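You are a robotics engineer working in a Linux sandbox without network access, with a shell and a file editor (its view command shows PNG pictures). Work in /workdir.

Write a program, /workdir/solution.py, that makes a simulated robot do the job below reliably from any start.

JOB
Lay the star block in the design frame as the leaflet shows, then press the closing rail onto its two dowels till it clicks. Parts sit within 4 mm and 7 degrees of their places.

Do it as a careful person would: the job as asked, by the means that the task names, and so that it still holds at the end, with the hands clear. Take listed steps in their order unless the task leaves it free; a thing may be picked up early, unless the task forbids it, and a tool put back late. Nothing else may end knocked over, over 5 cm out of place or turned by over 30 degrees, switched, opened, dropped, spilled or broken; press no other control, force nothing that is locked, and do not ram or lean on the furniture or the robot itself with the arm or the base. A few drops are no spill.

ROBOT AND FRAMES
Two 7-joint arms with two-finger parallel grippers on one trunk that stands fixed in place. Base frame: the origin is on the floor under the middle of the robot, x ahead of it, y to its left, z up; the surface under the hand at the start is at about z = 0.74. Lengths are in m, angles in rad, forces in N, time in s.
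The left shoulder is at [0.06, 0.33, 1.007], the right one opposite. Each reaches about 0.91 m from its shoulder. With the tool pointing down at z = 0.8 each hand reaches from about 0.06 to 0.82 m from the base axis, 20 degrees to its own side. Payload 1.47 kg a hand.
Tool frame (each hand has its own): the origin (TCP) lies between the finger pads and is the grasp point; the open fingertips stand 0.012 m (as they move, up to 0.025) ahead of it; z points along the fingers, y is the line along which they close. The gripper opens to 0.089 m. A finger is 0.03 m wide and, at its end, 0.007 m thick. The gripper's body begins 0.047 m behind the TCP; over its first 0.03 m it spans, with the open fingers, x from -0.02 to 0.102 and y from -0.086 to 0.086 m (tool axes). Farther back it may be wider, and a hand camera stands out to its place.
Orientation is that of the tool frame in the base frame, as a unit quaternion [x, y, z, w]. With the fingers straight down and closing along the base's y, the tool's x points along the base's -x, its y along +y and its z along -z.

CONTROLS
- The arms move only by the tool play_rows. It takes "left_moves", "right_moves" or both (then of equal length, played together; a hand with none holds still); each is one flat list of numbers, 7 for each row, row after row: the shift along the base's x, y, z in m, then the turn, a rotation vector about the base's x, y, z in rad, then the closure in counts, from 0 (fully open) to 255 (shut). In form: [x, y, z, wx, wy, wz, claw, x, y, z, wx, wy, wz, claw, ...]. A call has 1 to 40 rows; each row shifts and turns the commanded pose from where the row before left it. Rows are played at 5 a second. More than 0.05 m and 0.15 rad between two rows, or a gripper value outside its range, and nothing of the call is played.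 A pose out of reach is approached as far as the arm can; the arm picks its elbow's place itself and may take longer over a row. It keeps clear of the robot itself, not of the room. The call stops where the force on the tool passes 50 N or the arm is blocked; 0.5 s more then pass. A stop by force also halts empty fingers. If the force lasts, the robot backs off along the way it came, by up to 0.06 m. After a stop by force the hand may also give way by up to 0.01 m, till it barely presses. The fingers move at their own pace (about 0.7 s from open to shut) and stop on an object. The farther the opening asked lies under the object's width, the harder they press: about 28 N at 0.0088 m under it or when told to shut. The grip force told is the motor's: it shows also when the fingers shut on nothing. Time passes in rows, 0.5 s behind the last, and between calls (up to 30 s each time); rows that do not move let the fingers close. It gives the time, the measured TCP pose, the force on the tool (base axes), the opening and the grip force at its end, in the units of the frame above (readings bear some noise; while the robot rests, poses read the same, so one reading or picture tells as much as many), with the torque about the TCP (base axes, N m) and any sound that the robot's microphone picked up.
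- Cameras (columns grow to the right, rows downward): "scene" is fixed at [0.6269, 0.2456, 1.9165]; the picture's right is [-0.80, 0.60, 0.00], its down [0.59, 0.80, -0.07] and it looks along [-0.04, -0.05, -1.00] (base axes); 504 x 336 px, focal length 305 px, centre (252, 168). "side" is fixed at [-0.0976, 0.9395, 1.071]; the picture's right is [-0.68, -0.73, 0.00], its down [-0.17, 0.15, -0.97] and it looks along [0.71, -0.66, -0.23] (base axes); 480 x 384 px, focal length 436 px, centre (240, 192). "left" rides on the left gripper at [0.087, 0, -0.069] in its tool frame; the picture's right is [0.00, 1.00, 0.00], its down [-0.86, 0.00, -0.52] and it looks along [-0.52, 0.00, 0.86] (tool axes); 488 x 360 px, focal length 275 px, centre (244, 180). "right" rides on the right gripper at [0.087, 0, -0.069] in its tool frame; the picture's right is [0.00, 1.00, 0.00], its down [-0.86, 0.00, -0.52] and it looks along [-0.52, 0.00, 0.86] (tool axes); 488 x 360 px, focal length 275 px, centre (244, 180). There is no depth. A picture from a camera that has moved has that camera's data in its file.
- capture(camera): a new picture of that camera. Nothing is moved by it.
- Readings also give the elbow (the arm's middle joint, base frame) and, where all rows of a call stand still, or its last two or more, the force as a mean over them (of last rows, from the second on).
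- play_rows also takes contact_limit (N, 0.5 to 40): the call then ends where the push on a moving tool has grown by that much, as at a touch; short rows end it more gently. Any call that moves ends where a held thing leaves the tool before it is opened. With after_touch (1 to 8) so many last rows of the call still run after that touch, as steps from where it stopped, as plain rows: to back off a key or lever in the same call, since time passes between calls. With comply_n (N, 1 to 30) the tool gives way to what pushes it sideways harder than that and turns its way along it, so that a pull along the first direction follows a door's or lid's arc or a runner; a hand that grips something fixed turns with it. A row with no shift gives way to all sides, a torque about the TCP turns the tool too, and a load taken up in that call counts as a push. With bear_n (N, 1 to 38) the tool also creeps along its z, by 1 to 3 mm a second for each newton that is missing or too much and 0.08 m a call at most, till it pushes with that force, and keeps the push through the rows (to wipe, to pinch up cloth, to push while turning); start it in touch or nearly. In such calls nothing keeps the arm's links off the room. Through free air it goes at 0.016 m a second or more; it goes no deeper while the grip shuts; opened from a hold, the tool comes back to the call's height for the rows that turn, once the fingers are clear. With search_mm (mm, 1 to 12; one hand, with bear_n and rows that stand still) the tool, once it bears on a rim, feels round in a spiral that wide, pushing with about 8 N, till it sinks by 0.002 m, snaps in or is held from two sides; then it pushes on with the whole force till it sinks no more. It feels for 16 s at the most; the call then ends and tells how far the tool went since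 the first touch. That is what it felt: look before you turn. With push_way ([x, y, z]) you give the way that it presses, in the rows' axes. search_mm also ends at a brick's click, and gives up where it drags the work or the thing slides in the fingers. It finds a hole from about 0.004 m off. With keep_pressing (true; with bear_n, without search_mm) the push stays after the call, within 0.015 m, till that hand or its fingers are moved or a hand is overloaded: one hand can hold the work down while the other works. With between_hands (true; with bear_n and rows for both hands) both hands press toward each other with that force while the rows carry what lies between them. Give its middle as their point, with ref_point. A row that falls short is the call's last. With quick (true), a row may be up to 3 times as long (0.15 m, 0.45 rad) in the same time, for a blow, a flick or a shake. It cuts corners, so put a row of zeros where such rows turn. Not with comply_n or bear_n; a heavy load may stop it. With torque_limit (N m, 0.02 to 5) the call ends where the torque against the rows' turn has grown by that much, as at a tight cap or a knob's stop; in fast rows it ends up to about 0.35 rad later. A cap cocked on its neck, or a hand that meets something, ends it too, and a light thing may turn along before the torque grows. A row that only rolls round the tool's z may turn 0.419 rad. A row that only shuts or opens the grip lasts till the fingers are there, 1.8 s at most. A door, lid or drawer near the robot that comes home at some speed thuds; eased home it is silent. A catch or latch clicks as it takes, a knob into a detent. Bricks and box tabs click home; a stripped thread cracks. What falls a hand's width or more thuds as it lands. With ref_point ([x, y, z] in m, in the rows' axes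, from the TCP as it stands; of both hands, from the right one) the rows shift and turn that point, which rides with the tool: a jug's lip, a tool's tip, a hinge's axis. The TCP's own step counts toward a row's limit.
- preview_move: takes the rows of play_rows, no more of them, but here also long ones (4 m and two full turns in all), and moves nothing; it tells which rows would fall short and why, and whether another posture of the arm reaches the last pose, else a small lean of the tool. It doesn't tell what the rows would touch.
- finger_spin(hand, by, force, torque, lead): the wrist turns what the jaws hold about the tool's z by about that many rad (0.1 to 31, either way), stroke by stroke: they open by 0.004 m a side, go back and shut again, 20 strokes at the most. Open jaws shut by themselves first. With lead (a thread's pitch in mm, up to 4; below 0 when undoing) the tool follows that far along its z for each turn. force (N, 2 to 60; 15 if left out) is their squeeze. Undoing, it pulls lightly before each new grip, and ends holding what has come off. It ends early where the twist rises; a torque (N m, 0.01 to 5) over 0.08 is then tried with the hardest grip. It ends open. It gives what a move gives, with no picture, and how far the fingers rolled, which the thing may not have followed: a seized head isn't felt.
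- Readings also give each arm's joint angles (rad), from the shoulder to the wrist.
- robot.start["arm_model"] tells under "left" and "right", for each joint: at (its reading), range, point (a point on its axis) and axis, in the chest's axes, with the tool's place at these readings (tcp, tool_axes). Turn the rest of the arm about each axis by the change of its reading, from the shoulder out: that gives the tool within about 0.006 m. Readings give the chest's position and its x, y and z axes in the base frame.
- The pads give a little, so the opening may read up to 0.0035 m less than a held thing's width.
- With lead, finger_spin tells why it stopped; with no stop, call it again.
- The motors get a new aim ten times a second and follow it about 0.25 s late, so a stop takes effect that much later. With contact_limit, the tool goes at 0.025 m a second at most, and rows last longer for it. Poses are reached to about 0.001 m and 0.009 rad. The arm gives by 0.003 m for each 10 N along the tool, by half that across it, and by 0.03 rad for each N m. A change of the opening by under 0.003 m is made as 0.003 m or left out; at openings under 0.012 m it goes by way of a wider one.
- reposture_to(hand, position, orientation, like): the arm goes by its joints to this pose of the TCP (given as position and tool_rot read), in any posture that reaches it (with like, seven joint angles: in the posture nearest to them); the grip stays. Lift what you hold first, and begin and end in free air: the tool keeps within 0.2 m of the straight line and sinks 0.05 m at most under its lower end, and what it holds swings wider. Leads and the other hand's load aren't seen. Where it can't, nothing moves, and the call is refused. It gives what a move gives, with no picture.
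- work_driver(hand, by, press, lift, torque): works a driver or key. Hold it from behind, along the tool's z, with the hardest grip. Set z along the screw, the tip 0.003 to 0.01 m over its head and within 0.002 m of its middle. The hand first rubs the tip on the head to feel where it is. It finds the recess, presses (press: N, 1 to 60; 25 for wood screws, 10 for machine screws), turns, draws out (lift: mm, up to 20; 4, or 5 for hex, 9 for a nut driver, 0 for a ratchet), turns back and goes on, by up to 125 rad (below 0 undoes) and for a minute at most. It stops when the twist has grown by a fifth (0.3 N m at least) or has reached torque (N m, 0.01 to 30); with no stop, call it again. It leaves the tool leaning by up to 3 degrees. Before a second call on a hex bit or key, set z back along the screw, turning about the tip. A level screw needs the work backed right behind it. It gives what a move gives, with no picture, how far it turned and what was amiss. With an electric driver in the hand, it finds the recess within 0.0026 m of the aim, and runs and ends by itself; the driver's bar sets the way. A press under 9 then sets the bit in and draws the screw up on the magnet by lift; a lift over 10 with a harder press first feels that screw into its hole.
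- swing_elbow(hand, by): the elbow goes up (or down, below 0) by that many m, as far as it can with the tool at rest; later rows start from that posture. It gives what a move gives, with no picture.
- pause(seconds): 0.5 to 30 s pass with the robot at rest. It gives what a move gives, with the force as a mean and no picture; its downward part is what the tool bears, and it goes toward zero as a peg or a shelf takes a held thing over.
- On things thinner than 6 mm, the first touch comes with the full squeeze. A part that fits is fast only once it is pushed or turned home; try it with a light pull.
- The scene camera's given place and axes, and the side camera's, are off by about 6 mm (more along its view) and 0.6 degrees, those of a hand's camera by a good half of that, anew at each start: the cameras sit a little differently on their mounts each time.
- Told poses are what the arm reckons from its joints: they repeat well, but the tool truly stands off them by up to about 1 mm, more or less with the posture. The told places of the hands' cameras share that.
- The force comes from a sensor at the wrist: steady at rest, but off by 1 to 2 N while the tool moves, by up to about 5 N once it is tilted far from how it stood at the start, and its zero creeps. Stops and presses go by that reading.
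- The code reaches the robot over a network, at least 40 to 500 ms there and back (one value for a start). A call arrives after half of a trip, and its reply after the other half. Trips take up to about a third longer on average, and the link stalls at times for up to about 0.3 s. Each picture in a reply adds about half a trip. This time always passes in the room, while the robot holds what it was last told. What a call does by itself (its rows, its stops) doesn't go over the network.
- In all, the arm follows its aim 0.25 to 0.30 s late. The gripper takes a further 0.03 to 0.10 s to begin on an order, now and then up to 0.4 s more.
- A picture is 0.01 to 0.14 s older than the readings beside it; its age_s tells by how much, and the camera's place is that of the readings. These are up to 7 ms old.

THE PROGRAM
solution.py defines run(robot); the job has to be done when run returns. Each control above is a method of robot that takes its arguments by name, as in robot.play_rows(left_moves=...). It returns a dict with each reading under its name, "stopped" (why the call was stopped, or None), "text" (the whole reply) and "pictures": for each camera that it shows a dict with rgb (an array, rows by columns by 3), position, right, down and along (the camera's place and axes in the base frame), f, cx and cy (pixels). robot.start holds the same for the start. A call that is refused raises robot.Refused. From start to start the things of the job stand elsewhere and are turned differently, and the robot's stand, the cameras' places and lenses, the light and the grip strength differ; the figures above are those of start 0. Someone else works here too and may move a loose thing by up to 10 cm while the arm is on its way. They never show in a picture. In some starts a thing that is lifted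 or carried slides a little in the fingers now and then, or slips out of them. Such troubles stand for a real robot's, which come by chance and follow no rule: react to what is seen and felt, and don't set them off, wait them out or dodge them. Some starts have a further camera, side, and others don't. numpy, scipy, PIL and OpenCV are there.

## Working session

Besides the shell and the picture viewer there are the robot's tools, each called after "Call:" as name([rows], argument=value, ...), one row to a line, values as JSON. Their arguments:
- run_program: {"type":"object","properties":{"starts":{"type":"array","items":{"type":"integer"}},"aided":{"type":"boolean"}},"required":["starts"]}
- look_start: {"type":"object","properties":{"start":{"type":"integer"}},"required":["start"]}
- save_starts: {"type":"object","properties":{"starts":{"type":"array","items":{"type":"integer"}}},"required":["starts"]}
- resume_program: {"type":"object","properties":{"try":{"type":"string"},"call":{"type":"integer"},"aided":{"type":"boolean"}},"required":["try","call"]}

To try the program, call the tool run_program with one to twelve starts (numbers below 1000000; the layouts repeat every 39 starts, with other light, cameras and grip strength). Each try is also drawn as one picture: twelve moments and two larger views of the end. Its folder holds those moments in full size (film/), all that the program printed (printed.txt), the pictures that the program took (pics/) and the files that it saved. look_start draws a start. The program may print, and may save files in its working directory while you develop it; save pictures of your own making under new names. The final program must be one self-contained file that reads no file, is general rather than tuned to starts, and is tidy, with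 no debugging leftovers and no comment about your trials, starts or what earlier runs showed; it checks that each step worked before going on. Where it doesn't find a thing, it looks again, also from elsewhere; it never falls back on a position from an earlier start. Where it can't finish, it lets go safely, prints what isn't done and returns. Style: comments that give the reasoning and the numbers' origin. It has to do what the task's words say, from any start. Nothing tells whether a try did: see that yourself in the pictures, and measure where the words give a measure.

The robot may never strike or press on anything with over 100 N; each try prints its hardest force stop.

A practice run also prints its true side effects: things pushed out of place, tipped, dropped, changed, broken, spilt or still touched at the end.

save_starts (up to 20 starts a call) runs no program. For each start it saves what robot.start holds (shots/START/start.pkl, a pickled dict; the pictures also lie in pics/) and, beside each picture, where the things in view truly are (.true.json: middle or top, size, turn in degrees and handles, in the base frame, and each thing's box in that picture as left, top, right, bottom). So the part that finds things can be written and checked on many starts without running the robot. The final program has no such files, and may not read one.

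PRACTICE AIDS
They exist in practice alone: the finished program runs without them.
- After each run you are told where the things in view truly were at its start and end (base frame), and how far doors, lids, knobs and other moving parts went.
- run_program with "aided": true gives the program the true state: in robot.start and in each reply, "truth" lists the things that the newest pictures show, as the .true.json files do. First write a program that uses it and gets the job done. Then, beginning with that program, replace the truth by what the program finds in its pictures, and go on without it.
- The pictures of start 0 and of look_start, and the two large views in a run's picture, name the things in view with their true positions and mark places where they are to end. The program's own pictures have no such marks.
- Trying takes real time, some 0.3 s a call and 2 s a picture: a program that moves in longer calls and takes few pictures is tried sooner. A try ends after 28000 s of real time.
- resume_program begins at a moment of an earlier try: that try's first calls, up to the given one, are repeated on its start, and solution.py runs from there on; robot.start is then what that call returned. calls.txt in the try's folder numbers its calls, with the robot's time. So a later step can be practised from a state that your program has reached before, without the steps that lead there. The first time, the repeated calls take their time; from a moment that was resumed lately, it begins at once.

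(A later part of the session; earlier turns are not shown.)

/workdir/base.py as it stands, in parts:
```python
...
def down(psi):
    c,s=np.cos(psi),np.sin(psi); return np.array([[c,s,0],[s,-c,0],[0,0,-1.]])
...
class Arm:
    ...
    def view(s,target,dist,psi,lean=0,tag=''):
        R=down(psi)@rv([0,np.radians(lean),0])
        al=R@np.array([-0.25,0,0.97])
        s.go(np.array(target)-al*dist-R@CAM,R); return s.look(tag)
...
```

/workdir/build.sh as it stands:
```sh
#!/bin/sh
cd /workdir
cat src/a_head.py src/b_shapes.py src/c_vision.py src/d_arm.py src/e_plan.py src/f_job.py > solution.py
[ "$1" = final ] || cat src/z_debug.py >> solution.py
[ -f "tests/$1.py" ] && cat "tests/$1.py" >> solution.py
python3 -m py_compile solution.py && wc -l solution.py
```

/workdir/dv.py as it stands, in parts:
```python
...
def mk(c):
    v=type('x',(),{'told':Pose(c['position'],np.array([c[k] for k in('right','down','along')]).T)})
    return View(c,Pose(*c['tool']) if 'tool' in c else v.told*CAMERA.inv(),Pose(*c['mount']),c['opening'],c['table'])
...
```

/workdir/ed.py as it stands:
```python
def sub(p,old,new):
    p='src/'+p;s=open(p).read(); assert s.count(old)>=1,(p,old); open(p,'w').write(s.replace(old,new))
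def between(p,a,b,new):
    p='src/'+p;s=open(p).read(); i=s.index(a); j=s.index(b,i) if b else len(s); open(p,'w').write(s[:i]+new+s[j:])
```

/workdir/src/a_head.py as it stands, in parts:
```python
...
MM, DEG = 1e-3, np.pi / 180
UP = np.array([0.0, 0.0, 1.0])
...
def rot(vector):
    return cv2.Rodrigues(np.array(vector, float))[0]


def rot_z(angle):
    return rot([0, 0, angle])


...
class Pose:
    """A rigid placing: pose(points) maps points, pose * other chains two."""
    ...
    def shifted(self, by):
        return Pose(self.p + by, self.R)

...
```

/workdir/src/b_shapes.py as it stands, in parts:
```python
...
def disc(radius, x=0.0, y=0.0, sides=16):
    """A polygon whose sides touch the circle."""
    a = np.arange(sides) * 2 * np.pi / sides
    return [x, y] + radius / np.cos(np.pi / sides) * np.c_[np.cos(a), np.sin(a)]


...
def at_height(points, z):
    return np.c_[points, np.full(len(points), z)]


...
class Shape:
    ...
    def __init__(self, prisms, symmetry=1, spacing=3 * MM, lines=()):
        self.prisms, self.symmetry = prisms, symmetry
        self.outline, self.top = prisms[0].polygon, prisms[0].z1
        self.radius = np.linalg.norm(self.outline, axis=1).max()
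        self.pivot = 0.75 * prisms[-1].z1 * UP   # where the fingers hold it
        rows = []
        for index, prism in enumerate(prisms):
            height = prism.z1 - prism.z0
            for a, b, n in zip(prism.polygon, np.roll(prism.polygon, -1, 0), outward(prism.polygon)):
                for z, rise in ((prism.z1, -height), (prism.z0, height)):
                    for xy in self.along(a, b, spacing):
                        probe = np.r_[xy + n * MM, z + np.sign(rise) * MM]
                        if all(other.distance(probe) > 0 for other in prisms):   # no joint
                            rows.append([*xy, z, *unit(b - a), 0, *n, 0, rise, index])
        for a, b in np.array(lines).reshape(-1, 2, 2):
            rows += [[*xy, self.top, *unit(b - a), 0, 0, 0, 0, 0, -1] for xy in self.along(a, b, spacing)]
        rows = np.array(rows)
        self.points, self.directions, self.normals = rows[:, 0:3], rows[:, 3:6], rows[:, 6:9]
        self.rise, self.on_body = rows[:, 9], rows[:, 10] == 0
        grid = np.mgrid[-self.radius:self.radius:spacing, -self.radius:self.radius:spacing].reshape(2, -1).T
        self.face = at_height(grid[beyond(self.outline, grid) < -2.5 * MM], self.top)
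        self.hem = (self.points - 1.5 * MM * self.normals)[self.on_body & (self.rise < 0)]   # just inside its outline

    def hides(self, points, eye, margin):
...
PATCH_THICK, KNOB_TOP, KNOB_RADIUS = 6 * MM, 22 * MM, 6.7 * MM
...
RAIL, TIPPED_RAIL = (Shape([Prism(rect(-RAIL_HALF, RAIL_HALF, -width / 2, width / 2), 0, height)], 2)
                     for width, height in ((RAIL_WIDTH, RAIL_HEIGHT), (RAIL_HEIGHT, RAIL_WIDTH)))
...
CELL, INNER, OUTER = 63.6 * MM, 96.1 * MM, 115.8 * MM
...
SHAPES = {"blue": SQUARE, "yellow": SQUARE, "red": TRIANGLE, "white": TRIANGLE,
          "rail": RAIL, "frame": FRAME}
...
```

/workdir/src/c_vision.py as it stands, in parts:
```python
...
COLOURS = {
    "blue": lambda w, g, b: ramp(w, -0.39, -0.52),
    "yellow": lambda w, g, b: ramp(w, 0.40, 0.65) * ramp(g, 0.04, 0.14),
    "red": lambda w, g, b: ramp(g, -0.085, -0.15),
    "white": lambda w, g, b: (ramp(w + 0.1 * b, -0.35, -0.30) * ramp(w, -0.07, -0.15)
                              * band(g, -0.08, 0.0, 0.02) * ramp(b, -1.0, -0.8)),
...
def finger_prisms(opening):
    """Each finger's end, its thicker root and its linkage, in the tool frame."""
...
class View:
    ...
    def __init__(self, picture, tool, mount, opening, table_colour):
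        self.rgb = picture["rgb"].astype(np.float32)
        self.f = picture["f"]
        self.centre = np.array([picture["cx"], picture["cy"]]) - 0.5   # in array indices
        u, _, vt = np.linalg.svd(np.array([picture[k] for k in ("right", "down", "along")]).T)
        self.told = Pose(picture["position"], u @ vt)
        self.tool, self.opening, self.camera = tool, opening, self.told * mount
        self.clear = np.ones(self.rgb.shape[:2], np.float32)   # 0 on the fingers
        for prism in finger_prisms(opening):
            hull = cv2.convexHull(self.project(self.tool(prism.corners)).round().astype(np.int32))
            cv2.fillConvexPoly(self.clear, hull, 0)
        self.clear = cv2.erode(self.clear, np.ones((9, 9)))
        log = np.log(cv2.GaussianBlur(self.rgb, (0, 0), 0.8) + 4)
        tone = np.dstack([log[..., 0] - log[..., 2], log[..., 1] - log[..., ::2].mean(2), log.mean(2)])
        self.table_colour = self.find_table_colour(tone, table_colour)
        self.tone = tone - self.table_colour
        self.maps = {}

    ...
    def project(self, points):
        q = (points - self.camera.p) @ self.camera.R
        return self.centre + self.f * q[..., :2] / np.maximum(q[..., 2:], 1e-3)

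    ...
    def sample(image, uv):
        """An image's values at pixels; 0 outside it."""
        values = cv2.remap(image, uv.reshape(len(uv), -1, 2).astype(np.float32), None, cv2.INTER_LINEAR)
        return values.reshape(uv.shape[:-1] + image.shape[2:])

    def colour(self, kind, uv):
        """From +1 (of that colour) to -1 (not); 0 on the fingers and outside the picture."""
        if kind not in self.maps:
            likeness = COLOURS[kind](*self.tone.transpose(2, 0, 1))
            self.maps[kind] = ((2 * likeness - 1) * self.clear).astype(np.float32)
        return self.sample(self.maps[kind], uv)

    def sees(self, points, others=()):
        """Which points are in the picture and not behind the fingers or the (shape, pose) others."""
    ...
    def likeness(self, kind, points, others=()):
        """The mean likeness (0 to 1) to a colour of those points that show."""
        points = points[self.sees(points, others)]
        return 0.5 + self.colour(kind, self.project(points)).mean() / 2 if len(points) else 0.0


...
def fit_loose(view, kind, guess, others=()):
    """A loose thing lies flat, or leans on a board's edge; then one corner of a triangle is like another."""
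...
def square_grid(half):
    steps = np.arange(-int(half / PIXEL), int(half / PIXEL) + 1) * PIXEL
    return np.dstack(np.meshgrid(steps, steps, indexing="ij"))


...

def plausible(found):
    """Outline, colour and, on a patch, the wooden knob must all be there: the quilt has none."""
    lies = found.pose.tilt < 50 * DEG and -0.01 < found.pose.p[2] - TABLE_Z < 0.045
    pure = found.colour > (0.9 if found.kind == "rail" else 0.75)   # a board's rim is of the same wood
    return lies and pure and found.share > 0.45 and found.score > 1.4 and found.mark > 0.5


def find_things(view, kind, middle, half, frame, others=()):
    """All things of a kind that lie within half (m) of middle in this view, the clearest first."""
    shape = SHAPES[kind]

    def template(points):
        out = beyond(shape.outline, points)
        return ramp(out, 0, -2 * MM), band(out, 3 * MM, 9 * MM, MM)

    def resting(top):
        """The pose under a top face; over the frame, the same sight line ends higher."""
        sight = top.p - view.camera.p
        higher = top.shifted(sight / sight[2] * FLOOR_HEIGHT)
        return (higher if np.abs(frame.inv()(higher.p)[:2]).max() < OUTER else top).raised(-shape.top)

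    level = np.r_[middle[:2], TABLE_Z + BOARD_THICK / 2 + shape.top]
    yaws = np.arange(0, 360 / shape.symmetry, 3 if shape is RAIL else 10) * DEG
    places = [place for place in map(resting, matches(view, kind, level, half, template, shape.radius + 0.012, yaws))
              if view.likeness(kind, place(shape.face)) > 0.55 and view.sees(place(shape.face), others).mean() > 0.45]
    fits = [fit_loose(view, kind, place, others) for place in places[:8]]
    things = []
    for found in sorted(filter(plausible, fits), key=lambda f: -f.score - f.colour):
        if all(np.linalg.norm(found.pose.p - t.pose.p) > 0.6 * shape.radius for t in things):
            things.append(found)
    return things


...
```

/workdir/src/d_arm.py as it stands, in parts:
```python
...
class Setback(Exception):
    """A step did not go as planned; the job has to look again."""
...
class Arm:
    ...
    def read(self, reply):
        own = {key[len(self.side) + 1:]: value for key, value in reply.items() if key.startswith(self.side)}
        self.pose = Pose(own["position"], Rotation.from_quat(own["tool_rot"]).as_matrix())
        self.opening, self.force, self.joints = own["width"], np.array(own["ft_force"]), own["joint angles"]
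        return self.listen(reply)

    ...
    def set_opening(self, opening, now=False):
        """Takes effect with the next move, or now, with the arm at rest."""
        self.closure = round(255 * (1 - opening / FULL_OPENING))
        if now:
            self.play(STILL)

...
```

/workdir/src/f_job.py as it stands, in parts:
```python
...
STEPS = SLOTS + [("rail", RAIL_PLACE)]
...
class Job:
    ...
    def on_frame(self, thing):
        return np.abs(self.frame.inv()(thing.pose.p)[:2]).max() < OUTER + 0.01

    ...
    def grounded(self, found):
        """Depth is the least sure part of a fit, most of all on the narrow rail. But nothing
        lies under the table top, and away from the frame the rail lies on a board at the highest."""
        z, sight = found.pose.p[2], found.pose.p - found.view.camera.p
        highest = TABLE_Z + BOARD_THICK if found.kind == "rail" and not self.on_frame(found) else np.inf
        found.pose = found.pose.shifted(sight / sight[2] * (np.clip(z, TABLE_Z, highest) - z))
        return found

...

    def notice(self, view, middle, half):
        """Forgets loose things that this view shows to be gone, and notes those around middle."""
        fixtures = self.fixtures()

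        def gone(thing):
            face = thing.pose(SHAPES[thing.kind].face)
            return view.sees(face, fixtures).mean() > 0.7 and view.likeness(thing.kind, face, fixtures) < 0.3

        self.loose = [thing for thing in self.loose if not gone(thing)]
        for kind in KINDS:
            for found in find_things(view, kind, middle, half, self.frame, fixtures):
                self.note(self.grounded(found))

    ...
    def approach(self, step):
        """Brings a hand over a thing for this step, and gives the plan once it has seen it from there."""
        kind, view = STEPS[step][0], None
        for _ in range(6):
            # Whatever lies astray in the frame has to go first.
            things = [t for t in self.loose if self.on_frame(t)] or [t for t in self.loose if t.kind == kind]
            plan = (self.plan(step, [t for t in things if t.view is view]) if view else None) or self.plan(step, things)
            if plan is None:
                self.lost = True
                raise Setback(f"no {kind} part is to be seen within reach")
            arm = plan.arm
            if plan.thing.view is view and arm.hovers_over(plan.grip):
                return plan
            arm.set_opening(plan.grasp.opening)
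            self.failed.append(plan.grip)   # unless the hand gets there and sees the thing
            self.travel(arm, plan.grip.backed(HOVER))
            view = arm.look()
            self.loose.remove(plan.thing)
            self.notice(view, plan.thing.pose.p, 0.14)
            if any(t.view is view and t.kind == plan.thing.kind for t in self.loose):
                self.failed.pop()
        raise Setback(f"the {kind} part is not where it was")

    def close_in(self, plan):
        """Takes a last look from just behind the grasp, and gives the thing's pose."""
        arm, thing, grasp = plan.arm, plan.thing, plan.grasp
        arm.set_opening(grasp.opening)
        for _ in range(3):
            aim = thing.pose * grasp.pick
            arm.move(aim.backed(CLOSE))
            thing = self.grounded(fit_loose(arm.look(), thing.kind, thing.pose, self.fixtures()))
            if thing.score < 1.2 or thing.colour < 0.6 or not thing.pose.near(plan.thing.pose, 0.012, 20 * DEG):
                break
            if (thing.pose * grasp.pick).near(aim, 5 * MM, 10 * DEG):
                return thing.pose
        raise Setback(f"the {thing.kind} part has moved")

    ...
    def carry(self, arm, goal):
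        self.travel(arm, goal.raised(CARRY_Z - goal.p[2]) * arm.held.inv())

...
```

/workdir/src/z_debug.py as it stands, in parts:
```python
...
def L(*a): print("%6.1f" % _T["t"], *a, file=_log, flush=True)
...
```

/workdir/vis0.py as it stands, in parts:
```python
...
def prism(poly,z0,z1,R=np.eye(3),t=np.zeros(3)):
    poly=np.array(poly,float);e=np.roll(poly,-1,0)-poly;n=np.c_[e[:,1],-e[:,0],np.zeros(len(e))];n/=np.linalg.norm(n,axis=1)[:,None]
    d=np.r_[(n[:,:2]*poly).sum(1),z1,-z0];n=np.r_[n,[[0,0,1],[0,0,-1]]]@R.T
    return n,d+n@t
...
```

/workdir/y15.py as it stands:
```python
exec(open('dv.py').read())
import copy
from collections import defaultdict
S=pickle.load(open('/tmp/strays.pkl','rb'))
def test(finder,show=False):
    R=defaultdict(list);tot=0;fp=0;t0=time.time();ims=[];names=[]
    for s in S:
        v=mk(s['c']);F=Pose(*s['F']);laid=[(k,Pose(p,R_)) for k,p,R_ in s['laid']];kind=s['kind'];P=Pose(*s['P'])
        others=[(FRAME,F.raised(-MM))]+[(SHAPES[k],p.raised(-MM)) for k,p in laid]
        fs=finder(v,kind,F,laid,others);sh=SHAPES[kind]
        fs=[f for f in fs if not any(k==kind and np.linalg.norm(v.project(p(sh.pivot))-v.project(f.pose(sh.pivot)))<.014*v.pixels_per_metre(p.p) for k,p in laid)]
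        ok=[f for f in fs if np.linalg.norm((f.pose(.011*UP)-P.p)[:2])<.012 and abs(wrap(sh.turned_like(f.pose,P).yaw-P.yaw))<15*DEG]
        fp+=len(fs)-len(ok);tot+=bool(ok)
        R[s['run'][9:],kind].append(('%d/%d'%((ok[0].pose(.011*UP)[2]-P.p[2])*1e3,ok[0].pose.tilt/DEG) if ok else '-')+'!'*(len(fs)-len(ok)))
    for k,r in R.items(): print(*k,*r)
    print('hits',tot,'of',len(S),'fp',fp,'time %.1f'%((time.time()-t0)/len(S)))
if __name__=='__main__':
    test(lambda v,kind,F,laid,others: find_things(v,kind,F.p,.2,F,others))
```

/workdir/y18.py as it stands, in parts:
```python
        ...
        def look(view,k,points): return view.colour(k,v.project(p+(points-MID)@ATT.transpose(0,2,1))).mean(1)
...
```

View /workdir/v/a.png

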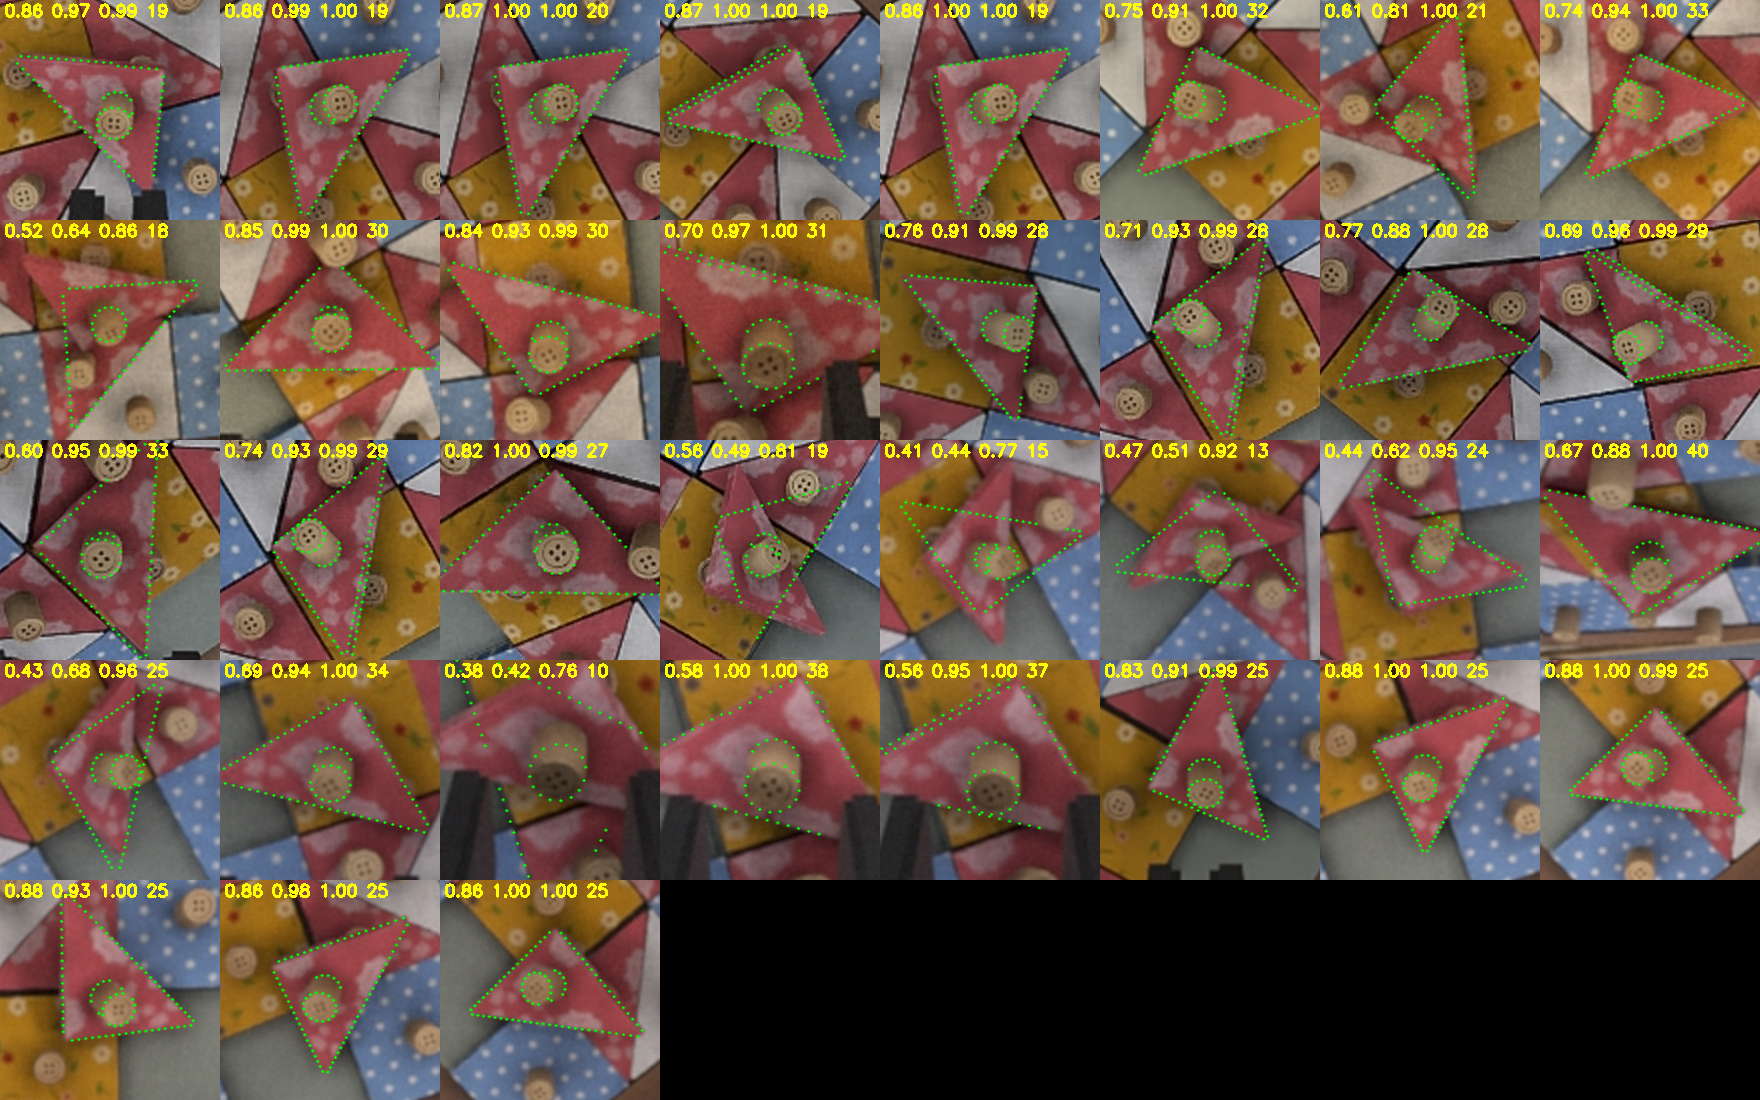

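```bash
cd /workdir && python3 - <<'E'
from ed import *
sub('c_vision.py','''        for prism in finger_prisms(opening):
            hull = cv2.convexHull(self.project(self.tool(prism.corners)).round().astype(np.int32))
            cv2.fillConvexPoly(self.clear, hull, 0)
''','''        for prism in finger_prisms(opening):
            self.blank(self.clear, self.tool(prism.corners))
''')
sub('c_vision.py','''    def colour(self, kind, uv):
        """From +1 (of that colour) to -1 (not); 0 on the fingers and outside the picture."""
        if kind not in self.maps:
            likeness = COLOURS[kind](*self.tone.transpose(2, 0, 1))
            self.maps[kind] = ((2 * likeness - 1) * self.clear).astype(np.float32)
        return self.sample(self.maps[kind], uv)
''','''    def blank(self, image, corners):
        cv2.fillConvexPoly(image, cv2.convexHull(self.project(corners).round().astype(np.int32)), 0)

    def colour_map(self, kind):
        """From +1 (of that colour) to -1 (not); 0 counts neither way, as on the fingers."""
        if kind not in self.maps:
            likeness = COLOURS[kind](*self.tone.transpose(2, 0, 1))
            self.maps[kind] = np.ascontiguousarray((2 * likeness - 1) * self.clear, np.float32)
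        return self.maps[kind]

    def colour(self, kind, uv):
        return self.sample(self.colour_map(kind), uv)
''')
sub('c_vision.py','''        points = points[self.sees(points, others)]
        return 0.5 + self.colour(kind, self.project(points)).mean() / 2 if len(points) else 0.0
''','''        values = self.colour(kind, self.project(points)) * self.sees(points, others)
        return 0.5 + values[values != 0].mean() / 2 if values.any() else 0.0
''')
sub('c_vision.py','''def plausible(found):''','''ATTITUDES = np.array([rot(tilt * axis) @ rot_z(yaw) for tilt in np.array([14, 28, 42]) * DEG
                      for axis in at_height(disc(1, sides=12), 0) for yaw in np.arange(0, 360, 8) * DEG])


def leaning_places(view, kind, frame):
    """Guesses for a patch that has fallen onto others: for each knob over the frame with that colour
    about it, the attitudes that best put the colour inside the outline and the wood on the knob."""
    shape, middle = SHAPES[kind], (PATCH_THICK + KNOB_TOP) / 2 * UP
    knob = np.r_[at_height(disc(5 * MM, sides=8), PATCH_THICK), at_height(disc(5 * MM, sides=8), KNOB_TOP)]
    grid = square_grid(OUTER)
    points = frame(at_height(grid.reshape(-1, 2), 0) + middle).reshape(*grid.shape[:2], 3)
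    wood = cv2.GaussianBlur(view.colour("knob", view.project(points)), (0, 0), 2.5)
    places = []
    for point in points[(wood > -0.1) & (wood == cv2.dilate(wood, np.ones((7, 7))))]:
        if view.colour(kind, view.project(point + at_height(disc(0.012), -0.008))).mean() < -0.2:
            continue
        sight = point - view.camera.p
        for anchor in (point + sight / sight[2] * height for height in (0.006, 0.02)):
            inside, outside, on_knob = (
                view.colour(colour, view.project(anchor + (samples - middle) @ ATTITUDES.transpose(0, 2, 1))).mean(1)
                for colour, samples in ((kind, shape.hem[::2]), (kind, shape.beside[::2]), ("knob", knob)))
            best = ATTITUDES[np.argmax(inside - outside + on_knob / 2)]
            places.append(Pose(anchor - best @ middle, best))
    return places


def plausible(found):''')
sub('b_shapes.py','''        self.hem = (self.points - 1.5 * MM * self.normals)[self.on_body & (self.rise < 0)]   # just inside its outline
''','''        # Points just inside its outline, and just outside.
        self.hem, self.beside = ((self.points + by * MM * self.normals)[self.on_body & (self.rise < 0)]
                                 for by in (-1.5, 3))
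''')
sub('c_vision.py','''    fits = [fit_loose(view, kind, place, others) for place in places[:8]]
''','''    places = places[:8] + (leaning_places(view, kind, frame) if shape is not RAIL else [])
    fits = [fit_loose(view, kind, place, others) for place in places]
''')
E
cat > y19.py <<'E'
__name__='x'
exec(open('y15.py').read())
def finder(v,kind,F,laid,others):
    for k,p in laid: v.blank(v.colour_map(k),p(SHAPES[k].prisms[0].corners))
    return find_things(v,kind,F.p,.2,F,others)
test(finder)
E
python3 y19.py
```

```text
Still running in the background as job /tmp/bash_jobs.1000/09863af8502d (pid 9359).
```

```bash
cd /workdir && kill -- -$(cat /tmp/bash_jobs.1000/09863af8502d/pid); cat > y19.py <<'E'
__name__='x'
exec(open('y15.py').read())
def finder(v,kind,F,laid,others):
    for k,p in laid:
        for c,prism in zip((k,'knob'),SHAPES[k].prisms): v.blank(v.colour_map(c),p(prism.corners))
    return find_things(v,kind,F.p,.2,F,others)
test(finder)
E
timeout 550 python3 y19.py
```

```text
(no output)
```

```bash
cd /workdir && cat > y20.py <<'E'
__name__='x'
exec(open('y15.py').read())
for s in S[:60:12]:
    v=mk(s['c']);F=Pose(*s['F']);laid=[(k,Pose(p,R_)) for k,p,R_ in s['laid']];kind=s['kind']
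    for k,p in laid:
        for c,prism in zip((k,'knob'),SHAPES[k].prisms): v.blank(v.colour_map(c),p(prism.corners))
    t=time.time();P=leaning_places(v,kind,F);print(kind,len(P),time.time()-t,flush=True)
E
timeout 100 python3 y20.py
```

```text
white 2478 13.025586128234863
red 6 0.033005714416503906
white 5062 25.101485013961792
red 194 0.9573092460632324
yellow 408 2.299224853515625
```

```bash
cd /workdir && python3 - <<'E'
from ed import *
sub('c_vision.py','(0, 0), 2.5)\n    places = []','(0, 0), 2)\n    places = []')
sub('c_vision.py','(wood > -0.1)','(wood > 0.1)')
E
timeout 100 python3 y20.py; timeout 450 python3 y19.py
```

```text
white 2 0.011219024658203125
red 2 0.010193824768066406
white 2 0.010218620300292969
red 2 0.010416269302368164
yellow 2 0.012133598327636719
41 white 2/17 -1/16 1/17 0/17
41 yellow 0/7 0/7 2/7 2/7
41 red 6/19 6/20 6/20 6/19 6/20
43 white 5/2! 1/2 0/3! 1/2 1/2! 1/2! 1/2!
43 yellow 1/7 1/7 2/7 0/6
46 white -3/38 -2/36 -2/35 -3/36 -3/37 -6/35
46 yellow 0/7 1/6 2/7 1/6 1/7 0/6
46 red 0/31 -13/24 0/28 -16/15 -2/30 -3/31 -10/31 -!
49 white 3/2 0/3 4/3 1/3
49 yellow 1/7 1/7 2/7 0/6
49 red -8/29 -11/28 -8/28 -5/28 -3/29 -5/29 -2/27
60 white 4/0 1/0 0/0 1/0 0/0 0/0
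60 yellow 1/7 1/6 2/7 2/6 0/7 0/7
60 red 1/39 1/33 4/34 14/38 - 1/34 4/33 10/37 13/38 10/35
62 white 5/0 -1/0 3/0 2/0
62 yellow 0/6 1/6 2/7 1/6
62 red 2/26 1/26 2/25 2/26 2/26 1/25
hits 93 of 95 fp 6 time 0.7
```

```bash
cd /workdir && python3 - <<'E'
from ed import *
sub('f_job.py','''    def notice(self, view, middle, half):
        """Forgets loose things that this view shows to be gone, and notes those around middle."""
        fixtures = self.fixtures()
''','''    def without_laid(self, view):
        """Blanks the laid things' colours, so that a patch of the same cloth on top of them stands out."""
        for step, pose in self.laid.items():
            kind = STEPS[step][0]
            for colour, prism in zip((kind, "knob"), SHAPES[kind].prisms):
                view.blank(view.colour_map(colour), (self.frame * pose)(prism.corners))
        return view

    def notice(self, view, middle, half):
        """Forgets loose things that this view shows to be gone, and notes those around middle."""
        view, fixtures = self.without_laid(view), self.fixtures()
''')
sub('f_job.py','''            thing = self.grounded(fit_loose(arm.look(), thing.kind, thing.pose, self.fixtures()))
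''','''            thing = self.grounded(fit_loose(self.without_laid(arm.look()), thing.kind, thing.pose, self.fixtures()))
''')
sub('f_job.py','''            # Whatever lies astray in the frame has to go first.
            things = [t for t in self.loose if self.on_frame(t)] or [t for t in self.loose if t.kind == kind]
''','''            # Whatever lies astray in the frame has to go first, from the top down.
            astray = sorted(filter(self.on_frame, self.loose), key=lambda t: t.pose.p[2])
            things = astray[-1:] or [t for t in self.loose if t.kind == kind]
''')
E
cat > tests/fault.py <<'E'

# deliberate mishaps, to exercise the recovery code
_did = set()
def _once(key):
    new = key not in _did; _did.add(key); return new
_set_in = Job.set_in
def _faulty_set_in(j, arm, step, goal):
    rng = np.random.default_rng(int(abs(j.frame.p[0]) * 1e5) + step)
    if step in (5, 10, 11, 13) and _once(step):
        j.carry(arm, goal.shifted(j.frame.R @ np.r_[rng.uniform(0.02, 0.09), rng.uniform(-0.05, 0.05), 0]))
        L("FAULT drop over the frame"); arm.set_opening(0.03, now=True); arm.set_opening(0, now=True)
        raise Setback("injected drop")
    _set_in(j, arm, step, goal)
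Job.set_in = _faulty_set_in
E
./build.sh fault; python3 -c "
exec(open('dv.py').read());print([(i,k) for i,(k,p) in enumerate(STEPS)])"
```

```text
1719 solution.py
[(0, 'blue'), (1, 'blue'), (2, 'white'), (3, 'red'), (4, 'red'), (5, 'white'), (6, 'white'), (7, 'red'), (8, 'yellow'), (9, 'blue'), (10, 'blue'), (11, 'red'), (12, 'white'), (13, 'rail')]
```

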